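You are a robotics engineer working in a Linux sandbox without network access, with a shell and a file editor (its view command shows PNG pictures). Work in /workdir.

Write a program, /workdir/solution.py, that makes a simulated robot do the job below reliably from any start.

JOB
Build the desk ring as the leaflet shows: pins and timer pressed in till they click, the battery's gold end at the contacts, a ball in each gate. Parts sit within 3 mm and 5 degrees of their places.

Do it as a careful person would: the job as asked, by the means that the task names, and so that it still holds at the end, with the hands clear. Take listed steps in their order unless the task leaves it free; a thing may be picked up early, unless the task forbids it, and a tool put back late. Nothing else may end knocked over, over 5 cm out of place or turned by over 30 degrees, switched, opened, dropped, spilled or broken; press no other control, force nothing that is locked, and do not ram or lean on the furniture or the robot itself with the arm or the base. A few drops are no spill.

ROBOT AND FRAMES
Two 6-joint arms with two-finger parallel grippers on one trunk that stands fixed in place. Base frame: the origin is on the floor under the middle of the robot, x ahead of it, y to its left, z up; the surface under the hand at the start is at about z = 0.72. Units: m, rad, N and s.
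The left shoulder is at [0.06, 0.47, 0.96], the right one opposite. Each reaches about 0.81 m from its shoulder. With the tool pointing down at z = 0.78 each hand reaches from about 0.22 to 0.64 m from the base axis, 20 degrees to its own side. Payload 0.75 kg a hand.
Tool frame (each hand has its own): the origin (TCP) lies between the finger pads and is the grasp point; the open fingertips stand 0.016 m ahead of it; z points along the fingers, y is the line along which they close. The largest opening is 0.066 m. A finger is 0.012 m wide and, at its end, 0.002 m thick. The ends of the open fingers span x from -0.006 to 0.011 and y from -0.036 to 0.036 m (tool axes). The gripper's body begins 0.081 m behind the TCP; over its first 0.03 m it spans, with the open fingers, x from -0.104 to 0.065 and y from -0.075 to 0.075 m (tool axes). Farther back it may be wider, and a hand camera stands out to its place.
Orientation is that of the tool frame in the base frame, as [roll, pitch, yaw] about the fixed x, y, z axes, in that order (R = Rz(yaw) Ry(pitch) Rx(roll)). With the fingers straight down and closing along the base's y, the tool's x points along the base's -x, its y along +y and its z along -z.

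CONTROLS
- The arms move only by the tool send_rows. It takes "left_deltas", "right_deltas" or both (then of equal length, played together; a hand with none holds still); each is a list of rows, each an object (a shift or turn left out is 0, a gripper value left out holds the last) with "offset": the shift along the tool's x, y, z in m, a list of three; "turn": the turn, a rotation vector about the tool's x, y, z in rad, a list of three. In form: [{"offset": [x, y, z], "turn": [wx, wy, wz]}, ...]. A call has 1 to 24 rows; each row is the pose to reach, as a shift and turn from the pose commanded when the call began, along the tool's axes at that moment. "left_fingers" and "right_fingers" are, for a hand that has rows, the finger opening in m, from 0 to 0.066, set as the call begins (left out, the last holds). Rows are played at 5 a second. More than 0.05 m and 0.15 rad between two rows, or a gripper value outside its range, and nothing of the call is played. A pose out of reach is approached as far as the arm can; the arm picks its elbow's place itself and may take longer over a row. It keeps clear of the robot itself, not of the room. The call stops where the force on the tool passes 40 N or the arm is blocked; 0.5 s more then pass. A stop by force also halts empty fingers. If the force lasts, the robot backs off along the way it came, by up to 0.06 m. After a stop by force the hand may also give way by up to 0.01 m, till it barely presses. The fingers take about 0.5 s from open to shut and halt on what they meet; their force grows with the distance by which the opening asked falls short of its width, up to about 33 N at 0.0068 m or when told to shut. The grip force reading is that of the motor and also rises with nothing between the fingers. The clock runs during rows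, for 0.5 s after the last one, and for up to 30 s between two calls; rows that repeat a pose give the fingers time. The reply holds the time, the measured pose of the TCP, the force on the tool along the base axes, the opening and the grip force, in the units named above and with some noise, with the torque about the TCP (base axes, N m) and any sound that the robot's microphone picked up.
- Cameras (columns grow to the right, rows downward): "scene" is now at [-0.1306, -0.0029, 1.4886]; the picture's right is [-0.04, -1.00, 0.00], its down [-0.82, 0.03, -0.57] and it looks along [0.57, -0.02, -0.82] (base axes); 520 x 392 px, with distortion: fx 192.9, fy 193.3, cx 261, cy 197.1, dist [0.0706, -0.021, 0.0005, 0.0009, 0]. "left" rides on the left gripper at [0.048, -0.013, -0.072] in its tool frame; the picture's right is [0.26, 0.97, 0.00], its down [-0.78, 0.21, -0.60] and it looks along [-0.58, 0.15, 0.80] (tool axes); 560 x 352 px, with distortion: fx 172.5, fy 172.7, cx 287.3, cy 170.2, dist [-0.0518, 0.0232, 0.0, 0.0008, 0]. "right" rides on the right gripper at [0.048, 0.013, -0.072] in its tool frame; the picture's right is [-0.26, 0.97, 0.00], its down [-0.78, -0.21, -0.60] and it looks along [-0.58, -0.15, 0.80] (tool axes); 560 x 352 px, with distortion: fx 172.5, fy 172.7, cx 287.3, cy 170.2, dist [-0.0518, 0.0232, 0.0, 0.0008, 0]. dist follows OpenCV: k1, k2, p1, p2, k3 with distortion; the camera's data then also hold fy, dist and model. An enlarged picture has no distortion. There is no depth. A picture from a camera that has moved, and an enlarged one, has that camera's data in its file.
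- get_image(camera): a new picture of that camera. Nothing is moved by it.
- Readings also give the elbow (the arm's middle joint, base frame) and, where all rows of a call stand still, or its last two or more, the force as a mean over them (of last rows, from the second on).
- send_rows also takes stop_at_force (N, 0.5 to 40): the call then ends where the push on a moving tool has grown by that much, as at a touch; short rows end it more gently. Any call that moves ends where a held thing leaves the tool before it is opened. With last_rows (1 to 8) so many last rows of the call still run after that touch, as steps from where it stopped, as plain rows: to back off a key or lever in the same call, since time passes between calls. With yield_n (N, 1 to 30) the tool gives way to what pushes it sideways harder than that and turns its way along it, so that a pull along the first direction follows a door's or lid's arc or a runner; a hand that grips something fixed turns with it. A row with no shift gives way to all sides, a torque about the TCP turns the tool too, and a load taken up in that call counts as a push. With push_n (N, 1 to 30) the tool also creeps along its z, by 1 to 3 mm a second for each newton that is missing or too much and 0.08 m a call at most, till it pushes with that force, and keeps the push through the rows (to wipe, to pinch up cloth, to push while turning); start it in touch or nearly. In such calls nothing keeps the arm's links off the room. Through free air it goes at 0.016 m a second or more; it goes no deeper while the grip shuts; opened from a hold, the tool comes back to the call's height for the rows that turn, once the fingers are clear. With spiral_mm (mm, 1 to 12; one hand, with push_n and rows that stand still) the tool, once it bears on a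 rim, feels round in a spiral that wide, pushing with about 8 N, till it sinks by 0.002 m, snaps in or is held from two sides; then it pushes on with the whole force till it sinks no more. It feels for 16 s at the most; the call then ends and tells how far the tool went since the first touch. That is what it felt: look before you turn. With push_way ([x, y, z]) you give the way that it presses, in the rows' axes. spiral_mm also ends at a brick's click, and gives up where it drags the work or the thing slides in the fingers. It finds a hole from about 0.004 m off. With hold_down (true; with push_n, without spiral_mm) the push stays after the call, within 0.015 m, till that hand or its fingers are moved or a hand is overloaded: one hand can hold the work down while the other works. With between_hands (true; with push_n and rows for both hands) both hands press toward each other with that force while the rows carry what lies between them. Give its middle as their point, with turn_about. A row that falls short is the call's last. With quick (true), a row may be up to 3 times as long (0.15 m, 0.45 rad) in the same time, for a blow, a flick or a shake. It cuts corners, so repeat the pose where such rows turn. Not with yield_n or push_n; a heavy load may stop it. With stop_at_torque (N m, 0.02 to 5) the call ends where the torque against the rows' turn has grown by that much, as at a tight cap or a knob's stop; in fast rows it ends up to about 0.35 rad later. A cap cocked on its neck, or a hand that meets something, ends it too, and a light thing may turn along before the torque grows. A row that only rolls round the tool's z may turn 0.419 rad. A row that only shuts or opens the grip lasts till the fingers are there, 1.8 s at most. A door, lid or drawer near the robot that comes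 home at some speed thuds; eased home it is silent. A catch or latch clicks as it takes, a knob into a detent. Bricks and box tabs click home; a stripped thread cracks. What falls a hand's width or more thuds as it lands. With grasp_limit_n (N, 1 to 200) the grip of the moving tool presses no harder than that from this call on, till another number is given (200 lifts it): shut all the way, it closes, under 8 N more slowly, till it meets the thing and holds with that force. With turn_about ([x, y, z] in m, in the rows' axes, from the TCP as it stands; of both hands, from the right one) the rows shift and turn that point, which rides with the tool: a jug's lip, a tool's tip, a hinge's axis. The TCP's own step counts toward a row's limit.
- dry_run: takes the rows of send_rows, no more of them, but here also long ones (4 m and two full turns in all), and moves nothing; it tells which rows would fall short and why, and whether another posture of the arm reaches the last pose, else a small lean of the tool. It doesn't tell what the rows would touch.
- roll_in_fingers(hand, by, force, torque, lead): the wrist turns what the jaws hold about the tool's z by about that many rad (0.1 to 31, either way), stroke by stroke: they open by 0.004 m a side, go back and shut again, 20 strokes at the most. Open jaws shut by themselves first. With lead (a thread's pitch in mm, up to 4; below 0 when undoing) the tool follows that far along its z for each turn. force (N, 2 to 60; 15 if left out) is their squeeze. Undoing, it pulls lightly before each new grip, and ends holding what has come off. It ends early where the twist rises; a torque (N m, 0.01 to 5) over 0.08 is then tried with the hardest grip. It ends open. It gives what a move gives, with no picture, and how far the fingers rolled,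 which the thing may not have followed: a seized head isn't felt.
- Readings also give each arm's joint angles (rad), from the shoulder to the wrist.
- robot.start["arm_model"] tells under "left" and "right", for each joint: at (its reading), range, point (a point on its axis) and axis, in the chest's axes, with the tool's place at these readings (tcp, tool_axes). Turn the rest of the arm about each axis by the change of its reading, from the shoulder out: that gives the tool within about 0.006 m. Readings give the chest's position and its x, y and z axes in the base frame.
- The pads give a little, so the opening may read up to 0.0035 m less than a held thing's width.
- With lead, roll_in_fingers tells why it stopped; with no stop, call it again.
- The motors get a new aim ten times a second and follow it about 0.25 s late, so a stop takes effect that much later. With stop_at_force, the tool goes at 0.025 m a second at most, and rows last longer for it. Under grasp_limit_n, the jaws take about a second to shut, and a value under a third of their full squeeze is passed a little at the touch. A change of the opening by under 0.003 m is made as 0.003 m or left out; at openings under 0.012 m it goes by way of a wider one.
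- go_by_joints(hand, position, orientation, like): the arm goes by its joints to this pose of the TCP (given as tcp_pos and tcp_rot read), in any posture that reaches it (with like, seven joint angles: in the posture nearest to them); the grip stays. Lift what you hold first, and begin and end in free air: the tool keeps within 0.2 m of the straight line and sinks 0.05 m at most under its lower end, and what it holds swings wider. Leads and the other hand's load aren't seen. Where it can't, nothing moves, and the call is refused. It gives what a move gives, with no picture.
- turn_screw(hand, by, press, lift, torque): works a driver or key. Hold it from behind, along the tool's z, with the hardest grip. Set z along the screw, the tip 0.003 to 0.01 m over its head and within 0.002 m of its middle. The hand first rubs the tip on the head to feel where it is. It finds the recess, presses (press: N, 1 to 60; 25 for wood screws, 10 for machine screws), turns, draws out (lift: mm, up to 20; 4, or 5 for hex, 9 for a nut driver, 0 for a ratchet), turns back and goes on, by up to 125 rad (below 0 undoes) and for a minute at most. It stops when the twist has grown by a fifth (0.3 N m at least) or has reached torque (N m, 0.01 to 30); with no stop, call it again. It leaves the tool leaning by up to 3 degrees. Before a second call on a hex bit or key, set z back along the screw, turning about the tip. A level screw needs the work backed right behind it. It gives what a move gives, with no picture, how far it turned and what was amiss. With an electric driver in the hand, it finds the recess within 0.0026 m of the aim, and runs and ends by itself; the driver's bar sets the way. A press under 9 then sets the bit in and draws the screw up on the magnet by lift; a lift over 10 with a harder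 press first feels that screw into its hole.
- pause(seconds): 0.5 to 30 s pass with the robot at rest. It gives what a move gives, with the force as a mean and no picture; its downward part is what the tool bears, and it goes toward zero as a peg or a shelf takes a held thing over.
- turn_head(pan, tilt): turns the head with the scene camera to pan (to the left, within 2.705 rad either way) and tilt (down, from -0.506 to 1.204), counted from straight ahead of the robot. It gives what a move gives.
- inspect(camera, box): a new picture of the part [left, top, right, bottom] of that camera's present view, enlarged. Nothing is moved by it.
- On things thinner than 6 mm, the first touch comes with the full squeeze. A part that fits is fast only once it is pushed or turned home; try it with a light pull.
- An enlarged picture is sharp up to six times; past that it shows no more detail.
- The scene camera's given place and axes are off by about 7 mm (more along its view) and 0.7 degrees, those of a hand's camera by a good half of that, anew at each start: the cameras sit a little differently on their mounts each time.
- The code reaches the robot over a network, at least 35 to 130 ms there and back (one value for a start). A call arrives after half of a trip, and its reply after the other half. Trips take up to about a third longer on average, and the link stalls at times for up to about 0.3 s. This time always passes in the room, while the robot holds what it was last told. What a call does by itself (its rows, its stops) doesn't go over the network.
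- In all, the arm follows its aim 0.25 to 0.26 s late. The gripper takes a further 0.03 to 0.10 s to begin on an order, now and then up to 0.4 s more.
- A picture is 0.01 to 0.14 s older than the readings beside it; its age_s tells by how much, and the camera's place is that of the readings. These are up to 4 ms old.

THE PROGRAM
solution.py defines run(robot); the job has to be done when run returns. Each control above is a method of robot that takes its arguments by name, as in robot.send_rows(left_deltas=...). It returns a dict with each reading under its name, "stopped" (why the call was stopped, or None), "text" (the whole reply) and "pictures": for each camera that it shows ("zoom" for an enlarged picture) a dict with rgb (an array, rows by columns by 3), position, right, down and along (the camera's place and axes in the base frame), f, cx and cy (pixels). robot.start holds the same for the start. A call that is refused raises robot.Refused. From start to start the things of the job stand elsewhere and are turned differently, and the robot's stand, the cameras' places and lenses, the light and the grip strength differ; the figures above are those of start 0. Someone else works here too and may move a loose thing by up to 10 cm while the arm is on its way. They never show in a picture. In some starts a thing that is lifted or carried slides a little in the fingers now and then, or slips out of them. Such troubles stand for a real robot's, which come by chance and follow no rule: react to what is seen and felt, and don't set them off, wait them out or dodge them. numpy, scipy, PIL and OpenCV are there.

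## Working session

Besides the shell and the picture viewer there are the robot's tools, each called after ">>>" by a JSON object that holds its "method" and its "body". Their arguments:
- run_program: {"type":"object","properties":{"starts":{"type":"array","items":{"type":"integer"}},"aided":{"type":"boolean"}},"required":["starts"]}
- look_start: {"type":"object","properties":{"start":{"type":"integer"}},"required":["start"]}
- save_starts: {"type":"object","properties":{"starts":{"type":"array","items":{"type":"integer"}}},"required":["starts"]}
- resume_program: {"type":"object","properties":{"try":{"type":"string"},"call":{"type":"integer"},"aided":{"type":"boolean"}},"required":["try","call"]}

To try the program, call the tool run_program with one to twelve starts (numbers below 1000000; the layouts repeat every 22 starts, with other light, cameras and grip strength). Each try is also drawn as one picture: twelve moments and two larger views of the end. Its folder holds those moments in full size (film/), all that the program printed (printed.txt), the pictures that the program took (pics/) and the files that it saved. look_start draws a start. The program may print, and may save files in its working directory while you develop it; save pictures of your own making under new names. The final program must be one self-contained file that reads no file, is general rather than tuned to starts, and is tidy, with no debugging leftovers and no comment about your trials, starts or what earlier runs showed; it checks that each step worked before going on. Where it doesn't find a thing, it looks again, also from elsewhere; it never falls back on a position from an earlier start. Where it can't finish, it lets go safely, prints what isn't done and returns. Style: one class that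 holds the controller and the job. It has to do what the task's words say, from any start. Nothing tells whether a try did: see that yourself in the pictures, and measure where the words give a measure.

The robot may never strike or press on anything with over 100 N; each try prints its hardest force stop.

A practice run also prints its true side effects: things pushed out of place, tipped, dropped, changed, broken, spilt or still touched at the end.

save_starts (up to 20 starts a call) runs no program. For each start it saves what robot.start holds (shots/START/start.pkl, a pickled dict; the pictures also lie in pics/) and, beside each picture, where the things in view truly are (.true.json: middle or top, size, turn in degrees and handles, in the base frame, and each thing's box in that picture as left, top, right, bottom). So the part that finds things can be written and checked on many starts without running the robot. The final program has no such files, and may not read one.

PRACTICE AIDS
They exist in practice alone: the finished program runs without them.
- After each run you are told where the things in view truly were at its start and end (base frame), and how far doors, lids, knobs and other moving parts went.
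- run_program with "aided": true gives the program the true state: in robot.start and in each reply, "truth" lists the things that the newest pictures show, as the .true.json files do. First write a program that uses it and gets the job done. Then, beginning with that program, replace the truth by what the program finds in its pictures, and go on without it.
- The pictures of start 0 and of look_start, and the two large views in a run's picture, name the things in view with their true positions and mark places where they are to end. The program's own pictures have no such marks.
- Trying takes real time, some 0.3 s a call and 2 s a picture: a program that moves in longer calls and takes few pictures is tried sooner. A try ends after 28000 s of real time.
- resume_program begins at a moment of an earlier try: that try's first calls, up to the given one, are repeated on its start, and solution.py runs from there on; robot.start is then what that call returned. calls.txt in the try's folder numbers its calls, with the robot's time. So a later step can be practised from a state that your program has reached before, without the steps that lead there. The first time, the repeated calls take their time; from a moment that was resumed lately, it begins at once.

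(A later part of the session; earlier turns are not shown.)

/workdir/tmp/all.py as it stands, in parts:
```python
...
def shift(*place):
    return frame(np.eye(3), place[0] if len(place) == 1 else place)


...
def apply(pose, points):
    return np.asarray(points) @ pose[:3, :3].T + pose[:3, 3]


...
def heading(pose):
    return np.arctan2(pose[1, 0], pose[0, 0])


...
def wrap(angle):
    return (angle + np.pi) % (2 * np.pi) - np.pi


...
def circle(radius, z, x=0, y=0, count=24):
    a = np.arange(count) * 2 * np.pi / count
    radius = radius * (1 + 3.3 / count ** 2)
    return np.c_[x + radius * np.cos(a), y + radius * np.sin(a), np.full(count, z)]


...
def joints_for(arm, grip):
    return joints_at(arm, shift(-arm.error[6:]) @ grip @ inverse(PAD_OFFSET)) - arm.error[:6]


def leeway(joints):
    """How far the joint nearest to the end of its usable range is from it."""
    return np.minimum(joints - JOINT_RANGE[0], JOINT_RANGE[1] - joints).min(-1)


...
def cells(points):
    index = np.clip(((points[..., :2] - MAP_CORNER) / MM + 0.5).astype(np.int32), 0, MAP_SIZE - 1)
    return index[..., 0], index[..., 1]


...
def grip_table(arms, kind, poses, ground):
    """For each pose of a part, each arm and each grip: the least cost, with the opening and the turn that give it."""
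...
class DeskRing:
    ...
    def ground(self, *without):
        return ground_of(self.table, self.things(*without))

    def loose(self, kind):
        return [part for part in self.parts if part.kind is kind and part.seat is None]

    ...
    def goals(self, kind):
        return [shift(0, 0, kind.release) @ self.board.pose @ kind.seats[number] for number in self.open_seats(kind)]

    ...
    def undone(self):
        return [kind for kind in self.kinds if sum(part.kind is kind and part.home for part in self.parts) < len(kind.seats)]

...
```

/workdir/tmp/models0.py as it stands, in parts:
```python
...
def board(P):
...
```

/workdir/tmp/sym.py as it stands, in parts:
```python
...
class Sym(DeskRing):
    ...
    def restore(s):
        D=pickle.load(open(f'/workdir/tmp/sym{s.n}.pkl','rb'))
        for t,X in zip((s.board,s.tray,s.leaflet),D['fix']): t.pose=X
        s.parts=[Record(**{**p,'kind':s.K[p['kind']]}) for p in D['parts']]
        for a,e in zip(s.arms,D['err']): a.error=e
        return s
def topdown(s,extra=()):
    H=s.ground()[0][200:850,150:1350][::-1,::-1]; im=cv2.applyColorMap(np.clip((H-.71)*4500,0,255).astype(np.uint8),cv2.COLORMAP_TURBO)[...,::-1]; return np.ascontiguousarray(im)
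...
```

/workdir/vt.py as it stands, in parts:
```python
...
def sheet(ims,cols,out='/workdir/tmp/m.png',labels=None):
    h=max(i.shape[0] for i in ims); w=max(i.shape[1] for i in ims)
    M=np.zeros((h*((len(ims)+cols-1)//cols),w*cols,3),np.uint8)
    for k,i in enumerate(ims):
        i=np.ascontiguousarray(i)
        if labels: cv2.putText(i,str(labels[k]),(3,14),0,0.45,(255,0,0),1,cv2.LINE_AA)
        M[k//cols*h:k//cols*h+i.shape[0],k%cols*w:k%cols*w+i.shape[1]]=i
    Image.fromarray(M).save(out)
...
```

```bash
cd /workdir; cat > tmp/why.py <<'EOF'
from tmp.sym import *
ims=[]
for n in map(int,sys.argv[1:]):
    s=Sym(n).restore(); kind=s.undone()[0]; im=topdown(s); print(n,kind.name,'board',s.board.pose[:2,3],round(heading(s.board.pose)/DEG))
    for p in s.loose(kind):
        g=s.ground(p); T=grip_table(s.arms,kind,[p.pose],g); G=(p.pose@kind.turns[:,None]@kind.grips.poses).reshape(-1,4,4); G=G[(G[:,2,2]<-.5)&(abs(G[:,2,1])<.6)]
        c=apply(p.pose,kind.shape.middle)
        for a,t in zip(s.arms,T.costs[0]):
            d=c-a.shoulder; J=joints_for(a,G); L=np.minimum(leeway(J),leeway(joints_for(a,shift(0,0,.06)@G))); k=L.argmax()
            print('  ',a.name,c,'r %.3f'%np.hypot(*d[:2]),'yaw-bearing %.0f'%(wrap(heading(p.pose)-np.arctan2(d[1],d[0]))/DEG),'cost %.1f'%t.min(),'n reach',(L>0).sum(),'best leeway %.2f'%L[k],J[k].round(2))
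        x,y=(850-1-cells(c)[0]),(1350-1-cells(c)[1]); cv2.circle(im,(int(y),int(x)),50,(255,255,255),1)
    print('   goals',[(X[:2,3].round(2).tolist(),t.min(1).round(1).tolist()) for X,t in zip(s.goals(kind),grip_table(s.arms,kind,s.goals(kind),s.ground()).costs)])
    ims.append(cv2.resize(im,None,fx=.55,fy=.55,interpolation=cv2.INTER_AREA))
sheet(ims,2,labels=sys.argv[1:])
EOF
python tmp/why.py 31 32 39 33 36 40
```

```text
31 grey curve board [0.4232 0.0007] -90
   right [0.6612 0.2252 0.7344] r 0.919 yaw-bearing 39 cost inf n reach 0 best leeway -0.25 [ 0.82  1.39  0.2   0.03  1.54 -1.36]
   left [0.6612 0.2252 0.7344] r 0.649 yaw-bearing 110 cost inf n reach 0 best leeway -0.07 [ 0.3   1.27  0.56  0.63  0.91 -1.15]
   goals [([0.35, 0.08], [0.3, 0.0])]
32 grey curve board [ 0.418  -0.0099] -90
   right [0.6892 0.3082 0.7344] r 1.001 yaw-bearing 22 cost inf n reach 0 best leeway -0.25 [ 0.85  1.38  0.2  -0.01  1.57 -0.97]
   left [0.6892 0.3082 0.7344] r 0.650 yaw-bearing 87 cost inf n reach 0 best leeway -0.18 [ 0.33  1.38  0.3  -0.5   1.17  1.09]
   goals [([0.34, 0.07], [0.2, 0.0])]
39 grey curve board [ 0.4209 -0.0367] -90
   right [0.6523 0.1753 0.7344] r 0.876 yaw-bearing 37 cost inf n reach 0 best leeway -0.25 [ 0.78  1.38  0.2   0.03  1.58 -1.34]
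   left [0.6523 0.1753 0.7344] r 0.662 yaw-bearing 111 cost inf n reach 0 best leeway -0.16 [ 0.37  1.37  0.39  0.6   1.01 -1.1 ]
   goals [([0.34, 0.04], [0.1, 0.0])]
33 coil block board [0.4245 0.1227] -90
   right [ 0.6728 -0.0924  0.7433] r 0.720 yaw-bearing -130 cost inf n reach 0 best leeway -0.04 [0.39 1.25 0.63 0.61 0.8  1.64]
   left [ 0.6728 -0.0924  0.7433] r 0.832 yaw-bearing -56 cost inf n reach 0 best leeway -0.25 [ 0.7   1.38  0.2   0.14  1.84 -1.  ]
   goals [([0.33, 0.12], [1.0, 0.0])]
36 pin board [0.3642 0.0115] -90
   right [ 0.3481 -0.1534  0.7278] r 0.428 yaw-bearing -100 cost inf n reach 460 best leeway 0.53 [ 0.99  0.68  1.73 -0.35  0.81  2.04]
   left [ 0.3481 -0.1534  0.7278] r 0.687 yaw-bearing 13 cost inf n reach 52 best leeway 0.14 [ 1.21  1.07  1.04 -0.52  0.5  -2.4 ]
   goals [([0.47, -0.09], [0.0, 2.3])]
40 ball board [0.3617 0.0104] 0
   right [ 0.2502 -0.2909  0.728 ] r 0.261 yaw-bearing -43 cost 0.2 n reach 286 best leeway 0.62 [0.61 0.59 2.06 0.17 1.02 0.22]
   left [ 0.2502 -0.2909  0.728 ] r 0.784 yaw-bearing 76 cost inf n reach 0 best leeway -0.25 [ 1.44  1.45  0.2  -0.51  1.19  1.51]
   right [0.4613 0.0106 0.7619] r 0.626 yaw-bearing -140 cost inf n reach 144 best leeway 0.33 [ 0.95  0.88  1.25 -0.4   0.58  0.71]
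   left [0.4613 0.0106 0.7619] r 0.610 yaw-bearing -41 cost inf n reach 150 best leeway 0.34 [ 0.75  0.87  1.29  0.6   0.58 -1.43]
   goals [([0.26, 0.01], [3.1, 3.1]), ([0.46, 0.01], [4.1, 3.7])]
```

View /workdir/tmp/m.png

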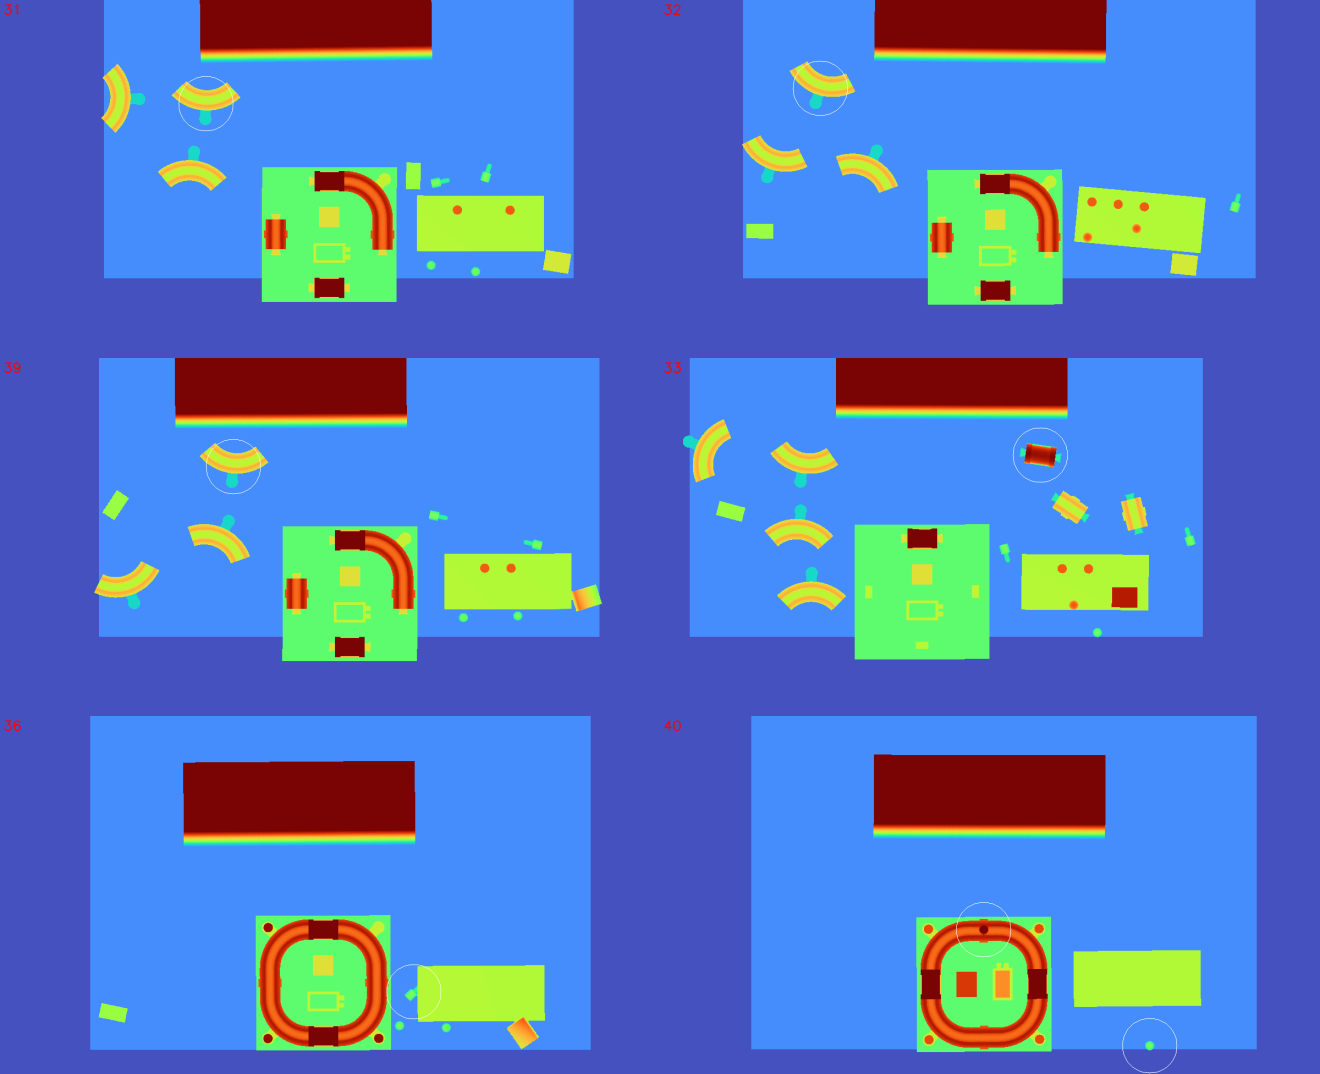

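```bash
cd /workdir; wc -l src/*.py; cat src/a_geom.py src/b_shape.py src/c_parts.py
```

```text
   83 src/a_geom.py
  115 src/b_shape.py
  177 src/c_parts.py
  231 src/d_view.py
  174 src/e_find.py
   69 src/f_kin.py
  140 src/g_plan.py
  198 src/h_control.py
  485 src/i_job.py
 1672 total
import itertools
from contextlib import suppress
from types import SimpleNamespace as Record

import cv2
import numpy as np
from scipy.optimize import least_squares
from scipy.spatial import ConvexHull
from scipy.spatial.transform import Rotation

MM = 1e-3
DEG = np.pi / 180
UP = np.array([0.0, 0.0, 1.0])


# ---------------------------------------------------------------- frames

def turn(vector):
    return cv2.Rodrigues(np.asarray(vector, float))[0]


def turn_of(rotation):
    return Rotation.from_matrix(rotation[:3, :3]).as_rotvec()


def frame(rotation, place=(0, 0, 0)):
    pose = np.zeros(np.broadcast_shapes(np.shape(rotation)[:-2], np.shape(place)[:-1]) + (4, 4))
    pose[..., :3, :3], pose[..., :3, 3], pose[..., 3, 3] = rotation, place, 1
    return pose


def shift(*place):
    return frame(np.eye(3), place[0] if len(place) == 1 else place)


def about(axis, angle):
    """The pose (or poses) turned about the x, y or z axis."""
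    pose = frame(np.eye(3), np.zeros(np.shape(angle) + (3,)))
    i, j = {'x': (1, 2), 'y': (2, 0), 'z': (0, 1)}[axis]
    pose[..., i, i] = pose[..., j, j] = np.cos(angle)
    pose[..., j, i], pose[..., i, j] = np.sin(angle), -np.sin(angle)
    return pose


def inverse(pose):
    back = np.swapaxes(pose[..., :3, :3], -1, -2)
    return frame(back, -(back @ pose[..., :3, 3:])[..., 0])


def apply(pose, points):
    return np.asarray(points) @ pose[:3, :3].T + pose[:3, 3]


def unit(v):
    return v / np.maximum(np.linalg.norm(v, axis=-1, keepdims=True), 1e-12)


def difference(pose, origin):
    """Shift and turn from origin to pose, along the axes that both are given in."""
    return np.r_[pose[:3, 3] - origin[:3, 3], turn_of(pose[:3, :3] @ origin[:3, :3].T)]


def displaced(pose, step):
    return frame(turn(step[3:]) @ pose[:3, :3], pose[:3, 3] + step[:3])


def heading(pose):
    return np.arctan2(pose[1, 0], pose[0, 0])


def levelled(pose, height):
    return shift(*pose[:2, 3], height) @ about('z', heading(pose))


def wrap(angle):
    return (angle + np.pi) % (2 * np.pi) - np.pi


def turn_between(a, b):
    axis = np.cross(a, b)
    return turn(unit(axis) * np.arctan2(np.linalg.norm(axis), a @ b))


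# ---------------------------------------------------------------- shapes (drawn in mm)

def triangulate(points):
    """Triangles that fill a flat polygon, by clipping its ears."""
    normal = np.cross(points, np.roll(points, -1, 0)).sum(0)
    left, triangles = list(range(len(points))), []
    while len(left) > 3:
        for k in range(len(left)):
            ear = [left[k - 1], left[k], left[(k + 1) % len(left)]]
            a, b, c = points[ear]
            rest = points[[i for i in left if i not in ear]]
            sides = [np.cross(q - p, rest - p) @ normal for p, q in ((a, b), (b, c), (c, a))]
            if np.cross(b - a, c - b) @ normal > 0 and not (np.min(sides, 0) > 1e-9).any():
                break
        triangles.append(ear)
        left.pop(k)
    return triangles + [left]


def loft(rings, colour, caps=True):
    """The solid that runs through a series of equally long point rings."""
    rings = np.asarray(rings, float)
    count, size = rings.shape[:2]
    faces = [[r * size + i, r * size + (i + 1) % size, (r + 1) * size + (i + 1) % size, (r + 1) * size + i]
             for r in range(count - 1) for i in range(size)]
    if caps:
        faces += [list(range(size))[::-1], list(range((count - 1) * size, count * size))]
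    points = rings.reshape(-1, 3)
    volume = sum(np.cross(points[f], np.roll(points[f], -1, 0)).sum(0) @ points[f[0]] for f in faces)
    return points, [f[::-1] for f in faces] if caps and volume < 0 else faces, colour


def rectangle(x0, x1, y0, y1, z):
    return [(x0, y0, z), (x1, y0, z), (x1, y1, z), (x0, y1, z)]


def box(x0, x1, y0, y1, z0, z1, colour, bevel=0):
    rings = [rectangle(x0, x1, y0, y1, z0), rectangle(x0, x1, y0, y1, z1 - bevel)]
    if bevel:
        rings.append(rectangle(x0 + bevel, x1 - bevel, y0 + bevel, y1 - bevel, z1))
    return loft(rings, colour)


def circle(radius, z, x=0, y=0, count=24):
    a = np.arange(count) * 2 * np.pi / count
    radius = radius * (1 + 3.3 / count ** 2)
    return np.c_[x + radius * np.cos(a), y + radius * np.sin(a), np.full(count, z)]


def lathe(profile, colour, count=24):
    return loft([circle(r, z, count=count) for r, z in profile], colour)


def decal(ring, colour):
    return np.asarray(ring, float), [list(range(len(ring)))], colour


def moved(solid, pose):
    return apply(pose, solid[0]), solid[1], solid[2]


def make_shape(solids, spacing=1.5):
    """A rigid thing as coloured triangles and as points along its edges, in metres."""
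    corners, triangles, colours, edges, start = [], [], [], [], 0
    for points, faces, colour in solids:
        beside = {}
        for face in faces:
            ring = points[face]
            normal = unit(np.cross(ring - ring[0], np.roll(ring, -1, 0) - ring[0]).sum(0))
            fan = [[0, 1, 2], [0, 2, 3]] if len(face) == 4 else triangulate(ring)
            triangles += [[start + face[i] for i in t] for t in fan]
            colours += [colour] * len(fan)
            for a, b in zip(face, face[1:] + face[:1]):
                beside.setdefault((min(a, b), max(a, b)), []).append(normal)
        for (a, b), normals in beside.items():
            sharp = len(normals) == 1 or normals[0] @ normals[1] < np.cos(24 * DEG)
            count = max(1, round(np.linalg.norm(points[a] - points[b]) / spacing))
            edges += [(start + a, start + b, (i + 0.5) / count, sharp, *normals[0], *normals[-1])
                      for i in range(count)]
        corners.append(points)
        start += len(points)
    corners, edges = np.vstack(corners) * MM, np.array(edges)
    a, b = corners[edges[:, :2].astype(int).T]
    middle = (corners.min(0) + corners.max(0)) / 2
    return Record(corners=corners, triangles=corners[triangles], colours=np.array(colours), edges=edges,
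                  points=a + (b - a) * edges[:, 2:3], tangents=unit(b - a), sharp=edges[:, 3] > 0,
                  normals=(edges[:, 4:7], edges[:, 7:10]), middle=middle,
                  radius=np.linalg.norm(corners - middle, axis=1).max())


def cast(triangles, rays):
    """Where rays from the origin first meet the triangles: share of the ray, and which triangle."""
    a, b, c = triangles.transpose(1, 0, 2)
    volume = np.einsum('ij,ij->i', a, np.cross(b, c))
    front = np.flatnonzero(volume < -1e-15)
    if not len(front) or not len(rays):
        return np.full(len(rays), np.inf), np.zeros(len(rays), int)
    a, b, c, rays = a[front], b[front], c[front], rays.astype(np.float32)
    u, v, w = (rays @ np.cross(p, q).T.astype(np.float32) for p, q in ((a, b), (b, c), (c, a)))
    inside = np.maximum(np.maximum(u, v), w) <= 0
    share = np.where(inside, volume[front].astype(np.float32) / np.minimum(u + v + w, -1e-20), np.inf)
    first = share.argmin(1)
    return share[np.arange(len(rays)), first], front[first]



def skin_of(shape, spacing):
    """Points all over a shape's surface, about this far apart."""
    points = []
    for a, b, c in shape.triangles:
        a, b, c = min(((a, b, c), (b, c, a), (c, a, b)), key=lambda t: np.linalg.norm(t[1] - t[2]))
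        u, v = (np.linspace(0, 1, int(np.linalg.norm(side) / spacing) + 2) for side in (b - a, c - b))
        points.append((a + u[:, None, None] * (b - a + v[:, None] * (c - b))).reshape(-1, 3))
    points = np.vstack(points)
    return points[np.unique(np.round(points / (0.7 * spacing)) @ (1e8, 1e4, 1), return_index=True)[1]]


# ---------------------------------------------------------------- the kit

TABLE, BOARD_TOP, TRAY_TOP = 0.72, 0.734, 0.74
HALF_TURN = about('z', np.pi)


def finger_pair(opening, margin=0.0, root=-90):
    """Both fingers in the grip frame; with a margin they are drawn that much too large."""
    m = margin
    side = [(5 + m, 16 + m), (15.3 + m, -35.9), (22.3 + m, -44), (23 + m, -62), (17, -66), (17, -90), (-22, -90),
            (-29.1 - m, -51.6), (-5 - m, 16 + m)]
    if root > -90:
        side = [side[0], (5 + 0.1985 * (16 - root), root), (-5 - 0.357 * (16 - root), root), side[-1]]
    faces = [[(x, opening / 2 + start + slope * (16 - z), z) for x, z in side]
             for start, slope in ((-0.1 - m, 0.101), (1.8 + m, 0.45))]
    return [loft(np.array(faces) * (1, sign, 1), 'black') for sign in (1, -1)]


def track_section():
    channel = [(9 * np.cos(a), 28.85 - 9 * np.sin(a)) for a in np.linspace(0, np.pi, 9)]
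    return [(-18, 0), (18, 0), (18, 23.7), (11.9, 28.85), *channel, (-11.9, 28.85), (-18, 23.7)]


def tenons(colour):
    tenon = loft([[(26.8, -5 + b, z), (37 - b, -8.35 + 1.3 * b, z), (37 - b, 8.35 - 1.3 * b, z), (26.8, 5 - b, z)]
                  for z, b in ((0, 0), (8, 0), (10.8, 1.8))], colour)
    return [tenon, moved(tenon, HALF_TURN)]


def gate_solids():
    pad = box(-6.8, 6.8, 18, 20.9, 11.3, 22.2, 'black')
    body = loft([[(x, y, z) for y, z in track_section()] for x in (-26.8, 26.8)], 'orange')
    return [body, pad, moved(pad, HALF_TURN)] + tenons('orange')


def coil_solids():
    level = shift(0, 0, 28.7) @ about('y', np.pi / 2)
    end = [moved(lathe([(17.8, 17.8), (17.8, 26.6)], 'black'), level), moved(decal(circle(8.7, 26.62), 'black'), level)]
    winding = moved(lathe([(16, -17.8), (16, 17.8)], 'copper'), level)
    return [box(-26.8, 26.8, -18, 18, 0, 13.4, 'black'), winding] + end + [moved(s, HALF_TURN) for s in end] + tenons('black')


def curve_solids(colour):
    body = loft([[((70 + y) * np.sin(a), (70 + y) * np.cos(a) - 70, z) for y, z in track_section()]
                 for a in np.linspace(-44.75, 44.75, 15) * DEG], colour)
    eye = [(10.7 * np.cos(a), 34 + 10.7 * np.sin(a)) for a in np.linspace(-0.57, np.pi + 0.57, 15)]
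    lug = loft([[(x, y, z) for x, y in [(9, 17), *eye, (-9, 17)]] for z in (0, 7.4)], colour)
    return [body, lug, decal(circle(4.2, 7.42, 0, 34), colour)]


def timer_solids():
    blades = [box(-9, end, y - 0.4, y + 0.4, 0, 7.5, 'steel') for end, y in ((9.3, 8.85), (1.1, -9.2))]
    return [box(-22.8, 22.8, -17.8, 17.8, 7.5, 22.6, 'purple'), decal(rectangle(-18.2, 18.2, -4.1, 8.8, 22.65), 'black'),
            decal(rectangle(-19.5, 19.5, 11.9, 15.9, 22.65), 'white')] + blades


def battery_solids():
    return [box(-23.8, 12.5, -12.7, 12.7, 0, 17.6, 'blue'), box(12.5, 23.8, -12.7, 12.7, 0, 17.6, 'gold')]


def pin_solids():
    return [lathe([(2.2, 0), (3.85, 2.3), (3.85, 17.3), (7.95, 17.3), (7.95, 31.7), (7, 32.8)], 'black')]


def ball_solids():
    return [lathe([(8.03 * np.sin(a), -8.03 * np.cos(a)) for a in np.linspace(0.1, np.pi - 0.1, 12)], 'steel')]


TRAY_PINS = [(x, 24.8) for x in (-89.6, -41.6, 6.4, 54.4)]
TRAY_BALLS = [(x, -27.6) for x in (-64.5, -17)]


def tray_solids():
    holes = [decal(circle(4.3, 20.02, x, y), 'black') for x, y in TRAY_PINS + TRAY_BALLS]
    return [box(-115, 115, -50, 50, 0, 20, 'yellow'), decal(rectangle(65, 85, -35, -15, 20.02), 'black')] + holes


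def board_solids():
    solids = [box(-122, 122, -122, 122, -14, 0, 'wood')]
    for k, colour in enumerate(('black', 'orange') * 2):
        solids += [moved(solid, about('z', k * np.pi / 2))
                   for solid in (box(-11, 11, 91, 103, 0, 6, colour), decal(circle(4, 0.02, 100.5, 100.5), 'black'))]
    solids += [box(-18, 18, 14, 49.5, 0, 9.8, 'slate'), decal(rectangle(-15.1, 15.1, 45.8, 49.4, 9.85), 'white'),
               decal(rectangle(-10, 10, 39.1, 41.6, 9.85), 'black'), decal(rectangle(-9.8, 2.1, 21.1, 23.7, 9.85), 'black')]
    walls = ((0, 0), (0, 7.7), (1.15, 7.7), (4, 6.4), (4, 0))
    solids += [loft([rectangle(-28.7 + i, 28.7 - i, -51.6 + i, -16.2 - i, z) for i, z in walls], 'black', caps=False)]
    return solids + [box(28.7, 37.8, y, y + 7.8, 0, 6.6, 'gold') for y in (-44.7, -30.9)]


def leaflet_solids():
    panels = [decal(rectangle(-93, -6, *span, 0.02), 'white') for span in ((-204, -102), (-102, 51), (51, 204))]
    return [moved(solid, about('y', 120 * DEG) @ about('x', np.pi)) for solid in [box(-297, 0, -210, 210, -4, 0, 'white')] + panels]


def resting_poses(shape, centre):
    """The ways in which a shape can lie on a level top, the one with the broadest footing first."""
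    hull, footing = ConvexHull(shape.corners), {}
    for triangle, plane in zip(shape.corners[hull.simplices], hull.equations):
        sides = np.cross(np.roll(triangle, -1, 0) - triangle, centre - triangle) @ plane[:3]
        area, stable = footing.get(key := tuple(np.round(plane[:3], 2) + 0.0), (0, False))
        footing[key] = area + abs(sides.sum()), stable or sides.min() * sides.max() >= -1e-14
    rests = []
    for normal, (area, stable) in sorted(footing.items(), key=lambda item: -item[1][0]):
        if stable and area > 2e-4 and all(rest[2, :3] @ normal > -0.9 for rest in rests):
            rests.append(frame(turn_between(unit(np.array(normal) + (0, 1e-9, 0)), -UP)))
    return rests


def grips_of(skin, pinches, reach, signs):
    """All grips round the pinches (point, closing axis, width, cost) in which only the pads meet the part."""
    poses, widths, costs = [], [], []
    for point, axis, width, cost in pinches:
        for y, angle in itertools.product(np.outer(signs, axis), np.arange(48) * np.pi / 24):
            z = turn(y * angle) @ unit(np.cross(y, np.cross(y, UP + 1e-9)))
            pose = frame(np.c_[np.cross(y, z), y, z], (np.array(point) - (16 - reach) * z) * MM)
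            px, py, pz = apply(inverse(pose), skin).T / MM
            back, aside = 16 - pz, np.abs(py) - width / 2
            if not ((back > -1) & (px < 6.5 + 0.2 * back) & (px > -6.5 - 0.36 * back) & (aside > 0.9 + 0.1 * back)
                    & (aside < 8 + 0.45 * back) | (back > 70) & (np.abs(py) < 75) & (np.abs(px) < 40)).any():
                poses.append(pose), widths.append(width * MM), costs.append(cost)
    return Record(poses=np.array(poses), widths=np.array(widths), costs=np.array(costs))


def make_kind(name, colour, solids, seats=(), pinches=(), turns=(np.eye(4),), centre=None, rests=None, reach=3.5,
              entry=(), release=0.0):
    """A kind of part. seats: its places on the board; turns: the turns that leave it looking the same;
    entry: the points (mm from the seat) by which it goes in; release: how far above the seat it is let go."""
    shape = make_shape(solids, 0.9 if name == 'pin' else 1.5 if pinches else 2.5)
    centre = shape.middle if centre is None else np.array(centre) * MM
    rests = [np.eye(4)] + [r for r in resting_poses(shape, centre) if r[2, 2] < 0.99] if rests is None else rests
    skin, footing = skin_of(shape, 1.5 * MM), skin_of(shape, 3 * MM)
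    footing = footing[footing[:, 2] > 17.2 * MM] if name == 'pin' else footing
    rests = [shift(np.r_[-apply(r, shape.middle)[:2], -apply(r, footing)[:, 2].min()]) @ r for r in rests]
    return Record(name=name, colour=colour, solids=solids, shape=shape, skin=skin, footing=footing,
                  rests=rests, centre=centre, seats=list(seats), turns=np.array(turns), entry=np.array(entry) * MM, release=release,
                  grips=grips_of(skin, pinches, reach, (1, -1) if len(turns) == 1 else (1,)) if pinches else None)


def make_kit():
    """The kinds of things: board, tray, leaflet, and the parts in the order of the leaflet's steps."""
    x, y = (1, 0, 0), (0, 1, 0)
    both_ways = np.eye(4), HALF_TURN
    sides = [about('z', k * np.pi / 2) @ shift(0, 0.097, 0) for k in range(4)]
    corners = [about('z', (k - 0.5) * np.pi / 2) @ shift(0, 0.027 * np.sqrt(2) + 0.07, 0) for k in range(4)]
    round_coil = [((along, 0, 28.7), (0, np.cos(a), np.sin(a)), width, 0.4 + abs(along) / 25 + 2 * abs(a))
                  for along, width in ((0, 32), (-22, 35.6), (22, 35.6)) for a in np.arange(-2, 3) * 17 * DEG]
    along_curve = [((70 * np.sin(a), 70 * np.cos(a) - 70, 17.5), (np.sin(a), np.cos(a), 0), 36.3, 4 * a * a)
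                   for a in np.arange(-4, 5) * 9 * DEG]
    ball_turns = [about('z', a * DEG) @ about('y', b * DEG) @ about('x', c * DEG)
                  for a in range(0, 360, 15) for b in range(-45, 31, 15) for c in (-15, 0, 15)]
    parts = [
        make_kind('coil block', 'copper', coil_solids(), sides[::2], turns=both_ways, centre=(0, 0, 22), entry=[(0, 0, 9)],
                  pinches=round_coil + [((0, 0, 10), y, 36, 0), ((0, 0, 17.5), x, 53.5, 0.5), ((0, 0, 20), x, 53.5, 1.0)]),
        make_kind('gate block', 'orange', gate_solids(), sides[1::2], turns=both_ways, centre=(0, 0, 12), entry=[(0, 0, 9)],
                  pinches=[((0, 0, 17.5), y, 41.8, 0), ((0, 0, 17), x, 53.6, 0.6),
                           ((-19, 0, 18), y, 36, 1.2), ((19, 0, 18), y, 36, 1.2)]),
        *[make_kind(f'{colour} curve', colour, curve_solids(colour), corners[k::2], along_curve, centre=(0, -5, 12),
                    entry=[(0, 7, 47), (0, 7, 17), (0, 3.5, 15.5), (0, 0.7, 14.5)]) for k, colour in enumerate(('grey', 'green'))],
        make_kind('pin', 'black', pin_solids(), [c @ shift(0, 0.034, -0.0099) for c in corners],
                  [((0, 0, 24.5), y, 15.6, 0), ((0, 0, 28.5), y, 15.6, 0.3), ((0, 0, 16.35), UP, 32.7, 2)],
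                  about('z', np.arange(24) * np.pi / 12), (0, 0, 22), [np.eye(4), about('y', np.pi / 2), about('y', np.pi)],
                  reach=4, entry=[(0, 0, 20)], release=8 * MM),
        make_kind('timer', 'purple', timer_solids(), [shift(0, 0.0316, 0.0023)], centre=(0, 0, 15), entry=[(0, 0, 11)],
                  pinches=[((0, 0, 16), y, 36, 0), ((0, 0, 16), x, 46, 0.1)]),
        make_kind('battery', 'blue', battery_solids(), [shift(0, -0.0339, 0)], entry=[(0, 0, 11)],
                  pinches=[((0, 0, z), axis, width, 0.1 * (z - 9)) for axis, width in ((y, 26), (x, 48)) for z in (9, 14.5)],
                  release=1.5 * MM),
        make_kind('ball', 'steel', ball_solids(), [s @ shift(0, 0, 0.0279) for s in sides[1::2]], [((0, 0, 0), y, 16, 0)],
                  ball_turns, rests=[np.eye(4)], reach=3, entry=[(0, 0, 14)], release=2 * MM)]
    straight = parts[-1].grips.poses[:, 2, 2] < -0.999
    parts[-1].grips = Record(**{key: values[straight][:1] for key, values in vars(parts[-1].grips).items()})
    handles = [((0, 31.8, 7.5), x, 36, 0.2), ((0, 31.8, 7.5), y, 35.5, 0.2), ((0, -33.9, 6.5), y, 35.4, 0)]
    board = make_kind('board', 'wood', board_solids(), pinches=handles, centre=(0, 0, 0), rests=[np.eye(4)], reach=2.5)
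    tray = make_kind('tray', 'yellow', tray_solids(), rests=[np.eye(4)])
    return board, tray, make_kind('leaflet', 'white', leaflet_solids(), rests=[np.eye(4)]), parts
```

```bash
cd /workdir; cat src/f_kin.py src/g_plan.py
```

```text
# ---------------------------------------------------------------- arms

UPPER_ARM, FOREARM, HAND, BEND = np.hypot(0.3, 0.06), 0.3, 0.1997, np.arctan2(0.06, 0.3)
JOINT_RANGE = np.array([[-0.9, -1.0, 0.45, -2.2, 0.24, -2.97], [1.9, 1.208, 2.7, 2.2, 2.12, 2.97]])
STIFFNESS = np.array([200, 160, 220, 110, 110, 40])
PAD_OFFSET = shift(3.6 * MM, 0, 0.5 * MM) @ about('y', 0.0035)


def tool_at(arm, joints):
    """The tool pose that the robot reads at these joint angles."""
    q = np.moveaxis(joints, -1, 0)
    return (shift(arm.shoulder) @ about('z', arm.sign * q[0]) @ about('y', q[1] + BEND - np.pi / 2)
            @ shift(UPPER_ARM, 0, 0) @ about('y', q[2] - BEND) @ shift(FOREARM, 0, 0) @ about('x', arm.sign * q[3])
            @ about('y', q[4]) @ about('x', arm.sign * q[5]) @ about('y', np.pi / 2) @ shift(0, 0, HAND))


def joints_at(arm, tool):
    """The joint angles for a tool pose, with the elbow up; out of reach, the arm is stretched."""
    wrist = tool[..., :3, 3] - HAND * tool[..., :3, 2] - arm.shoulder
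    span = np.linalg.norm(wrist, axis=-1)
    bearing = np.arctan2(wrist[..., 1], wrist[..., 0])
    rise = np.arccos(np.clip((UPPER_ARM ** 2 + span ** 2 - FOREARM ** 2) / (2 * UPPER_ARM * span), -1, 1))
    shoulder = np.pi / 2 - BEND - np.arcsin(wrist[..., 2] / span) - rise
    elbow = BEND + np.arccos(np.clip((span ** 2 - UPPER_ARM ** 2 - FOREARM ** 2) / (2 * UPPER_ARM * FOREARM), -1, 1))
    rest = about('y', np.pi / 2 - shoulder - elbow) @ about('z', -bearing) @ tool @ about('y', -np.pi / 2)
    return np.stack([arm.sign * bearing, shoulder, elbow, arm.sign * np.arctan2(rest[..., 1, 0], -rest[..., 2, 0]),
                     np.arccos(np.clip(rest[..., 0, 0], -1, 1)),
                     arm.sign * np.arctan2(rest[..., 0, 1], rest[..., 0, 2])], -1)


def grip_at(arm, joints, error=None):
    """Where the fingers truly are: error holds the offsets of the six joints and of the shoulder's place."""
    error = arm.error if error is None else error
    return shift(error[6:]) @ tool_at(arm, joints + error[:6]) @ PAD_OFFSET


def joints_for(arm, grip):
    return joints_at(arm, shift(-arm.error[6:]) @ grip @ inverse(PAD_OFFSET)) - arm.error[:6]


def leeway(joints):
    """How far the joint nearest to the end of its usable range is from it."""
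    return np.minimum(joints - JOINT_RANGE[0], JOINT_RANGE[1] - joints).min(-1)


def friction_lag(joints, way):
    """How far each joint stays off its aim after moving this way (-1 to 1): it sags, and friction holds it."""
    upper, fore = np.sin(joints[1] + BEND), np.sin(joints[1] + joints[2])
    middle = np.array([0, 6 + 21 * upper, 2 + 5 * fore, 0, 0, 0])
    half = np.array([2.5, 5 + 16 * upper, 3 + 4 * fore, 2, 3.5, 2])
    return (middle - way * half) / 1000


def pushing(arm, joints, force):
    """How far beyond the joints their aims must lie for the tool to push with this force."""
    places = tool_at(arm, joints + 1e-5 * np.eye(7, 6))[:, :3, 3]
    return (places[:6] - places[6]) / 1e-5 @ force / STIFFNESS


def pointing(place, bearing, lean=0.0):
    """A grip pose with the fingers down, leaning toward the bearing that its camera looks along."""
    return shift(place) @ about('z', bearing) @ about('y', np.pi - lean)


def drawn_back(grip, distance):
    """A grip pose lifted along the faces that it closes on."""
    return shift(distance * unit(UP - grip[:3, 1] * grip[2, 1])) @ grip


# ---------------------------------------------------------------- room to move

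MAP_CORNER, MAP_SIZE = np.array([0.0, -0.75]), np.array([1000, 1500])
FINGER_ROOM = ((7 * MM, 5, 0.0), (5 * MM, 3, 0.8), (3.3 * MM, 2, 2.5), (2.5 * MM, 1, 6.0))
STOP_COST = 2.0
HAND_BODY = skin_of(make_shape([box(-30, 28, -75, 75, -115, -81, ''), box(34, 62, -26, 26, -95, -67, ''),
                                box(-108, -28, -24, 24, -135, -78, ''), box(-42, 42, -42, 42, -235, -115, '')]), 0.02)
FINGER = np.array([(x * (5 + back * (0.2 if x > 0 else 0.36)), start + slope * back, 16 - back)
                   for back in (0, 2, 4, 7, 10, 13, 17, 21, 26, 32, 39, 47, 56, 67)
                   for x in (-1, -0.33, 0.33, 1) for start, slope in ((0, 0.1), (1.9, 0.45))]) * MM


def table_map(edge, right, left):
    """Heights of the bare table and the robot's stand; where the table's extent isn't known, they lie lower."""
    x, y = MAP_CORNER[:, None, None] + np.indices(MAP_SIZE) * MM
    heights = np.where((x > edge) & (y > right) & (y < left), TABLE, TABLE - 5 * MM)
    heights[x < 0.19] = 0.835
    heights[(x < 0.16) & (np.abs(np.abs(y) - 0.47) < 0.1)] = 1.0
    return heights.astype(np.float32)


def cells(points):
    index = np.clip(((points[..., :2] - MAP_CORNER) / MM + 0.5).astype(np.int32), 0, MAP_SIZE - 1)
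    return index[..., 0], index[..., 1]


def ground_of(heights, things):
    """Height maps of the table with these things on it, their outlines widened by 0 to 12 mm."""
    heights = heights.copy()
    for thing in things:
        points = apply(thing.pose, thing.kind.skin)
        np.maximum.at(heights, cells(points), points[:, 2].astype(np.float32))
    ground = {0: cv2.morphologyEx(heights, cv2.MORPH_CLOSE, np.ones((3, 3)))}
    for margin in (1, 2, 3, 5):
        ground[margin] = cv2.dilate(ground[0], disc(margin))
    ground[12] = cv2.dilate(ground[5], np.ones((13, 13)))
    return ground


def headroom(heights, poses, points):
    """For each pose, how far the lowest of the points is above the map."""
    world = points @ np.swapaxes(poses[:, :3, :3], 1, 2) + poses[:, None, :3, 3]
    return (world[..., 2] - heights[cells(world)]).min(1, initial=np.inf)


def fingers_at(openings):
    one = FINGER + np.multiply.outer(openings, (0, 0.5, 0))[..., None, :]
    return np.concatenate([one, one * (1, -1, 1)], -2)


def rate_grips(arm, grips, widths, ground):
    """How awkward each grip pose is (infinite where it can't be taken), and how wide to open for it."""
    costs, openings = np.full(len(grips), np.inf), np.zeros(len(grips))
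    live = np.flatnonzero((grips[:, 2, 2] < -0.5) & (np.abs(grips[:, 2, 1]) < 0.6))
    low, high = (joints_for(arm, shift(0, 0, rise) @ grips[live]) for rise in (0, 0.06))
    slack = np.minimum(leeway(low), leeway(high))
    keep = (slack > 0) & (np.abs(high - low).max(1) < 0.7)
    live, slack, low = live[keep], slack[keep], low[keep]
    base = (3 * np.arccos(-grips[live, 2, 2].clip(-1, 1)) ** 2 + 8 * grips[live, 2, 1] ** 2
            + 0.6 * np.maximum(-grips[live, 2, 0], 0) + 12 * np.maximum(0.25 - slack, 0) ** 2 * 4 + 0.15 * low[:, 3] ** 2)
    for pose in arm.mishaps:
        near = np.linalg.norm(grips[live, :2, 3] - pose[:2, 3], axis=1) < 0.06
        base += 2 * near * np.exp(4 * (np.einsum('kij,ij->k', grips[live, :3, :3], pose[:3, :3]) - 3))
    for start in range(0, len(live), 3000):
        chunk, cost = live[start:start + 3000], base[start:start + 3000]
        room = headroom(ground[12], grips[chunk], HAND_BODY)
        chunk, cost = chunk[room > 0.006], (cost + 100 * np.maximum(0.02 - room, 0))[room > 0.006]
        for gap, margin, extra in FINGER_ROOM:
            opening = np.minimum(widths[chunk] + 2 * gap, 0.0655)
            room = headroom(ground[margin], grips[chunk], fingers_at(opening))
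            fits = room > 1.2 * MM
            costs[chunk[fits]] = (cost + extra + 500 * np.maximum(3.5 * MM - room, 0))[fits]
            openings[chunk[fits]] = opening[fits]
            chunk, cost = chunk[~fits], cost[~fits]
    return costs, openings


def grip_table(arms, kind, poses, ground):
    """For each pose of a part, each arm and each grip: the least cost, with the opening and the turn that give it."""
    grips = np.array(poses)[:, None, None] @ kind.turns[:, None] @ kind.grips.poses
    widths = np.broadcast_to(kind.grips.widths, grips.shape[:3]).ravel()
    rated = np.array([rate_grips(arm, grips.reshape(-1, 4, 4), widths, ground) for arm in arms])
    costs, openings = np.moveaxis(rated.reshape(len(arms), 2, *grips.shape[:3]), (1, 2, 3), (0, 2, 1))
    turns = costs.argmin(0)
    return Record(costs=costs.min(0) + kind.grips.costs / 2, turns=turns,
                  openings=np.take_along_axis(openings, turns[None], 0)[0])


def resting_places(arms, kind, rests, ground):
    """Poses in which a part can be set down: level, clear of other things, and handy for both arms or for one."""
    places = lattice(0.21, 0.54, 0, step=0.015) + (0.44, 0, 0)
    support = cv2.erode(ground[0], disc(6))
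    places[:, 2] = support[cells(places)]
    places = places[np.abs(places[:, 2:] - (TABLE, BOARD_TOP, TRAY_TOP)).min(1) < MM]
    reach = np.array([np.linalg.norm(places[:, :2] - arm.shoulder[:2], axis=1) for arm in arms])
    wishes = [(reach.max(0), 3), (reach[0] + 2 * np.maximum(reach[1] - 0.62, 0), 2),
              (reach[1] + 2 * np.maximum(reach[0] - 0.62, 0), 2), *[(np.abs(r - 0.42), 1) for r in reach]]
    poses = []
    for rest, yaw in itertools.product(rests, np.arange(1 if kind.name == 'ball' else 24) * np.pi / 12):
        lying = about('z', yaw) @ rest
        outline = apply(lying, thinned(kind.footing, 150))
        spots = cells(places[:, None] + outline)
        clear = ((ground[12][spots].max(1) < places[:, 2] + MM) & (support[spots].min(1) > places[:, 2] - MM))
        for rank, count in wishes:
            for _ in range(count if len(rests) == 1 else 1):
                if clear.any():
                    place = places[np.where(clear, rank, np.inf).argmin()]
                    poses.append(shift(place) @ lying)
                    clear &= np.linalg.norm(places - place, axis=1) > 0.028
    return poses


def next_leg(arms, parts, grounds, goals, stops, ground):
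    """Who takes which part how, and where to, on the cheapest way to the hardest goal that can be reached.

    grounds holds the ground without each part; stops gives poses in which a part may be set down and taken anew."""
    kind = parts[0].kind
    sources = [grip_table(arms, kind, [part.pose], under) for part, under in zip(parts, grounds)]
    taking = np.concatenate([source.costs for source in sources])
    placing, between, stopping = grip_table(arms, kind, goals, ground).costs, [], None
    for goal in np.argsort(-placing.min((1, 2))):
        onward, heads = placing[goal].copy(), np.full(placing.shape[1:], -1)
        if max(taking.min(), onward.min()) == np.inf:
            continue
        if (taking + onward).min() > taking.min() + onward.min() + STOP_COST:
            between = between or stops()
            if between and stopping is None:
                stopping = grip_table(arms, kind, between, ground).costs
            for _ in range(2 if between else 0):
                via = stopping + (stopping + onward).min((1, 2), keepdims=True) + STOP_COST
                better = via.min(0) < onward
                onward[better], heads[better] = via.min(0)[better], via.argmin(0)[better]
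        p, a, g = np.unravel_index((taking + onward).argmin(), taking.shape)
        if np.isfinite(taking[p, a, g] + onward[a, g]):
            return Record(part=parts[p], arm=arms[a], turn=kind.turns[sources[p].turns[0, a, g]], hold=kind.grips.poses[g],
                          width=kind.grips.widths[g], opening=sources[p].openings[0, a, g],
                          cost=taking[p, a, g] + onward[a, g], to=goals[goal] if heads[a, g] < 0 else between[heads[a, g]])
    return None
```

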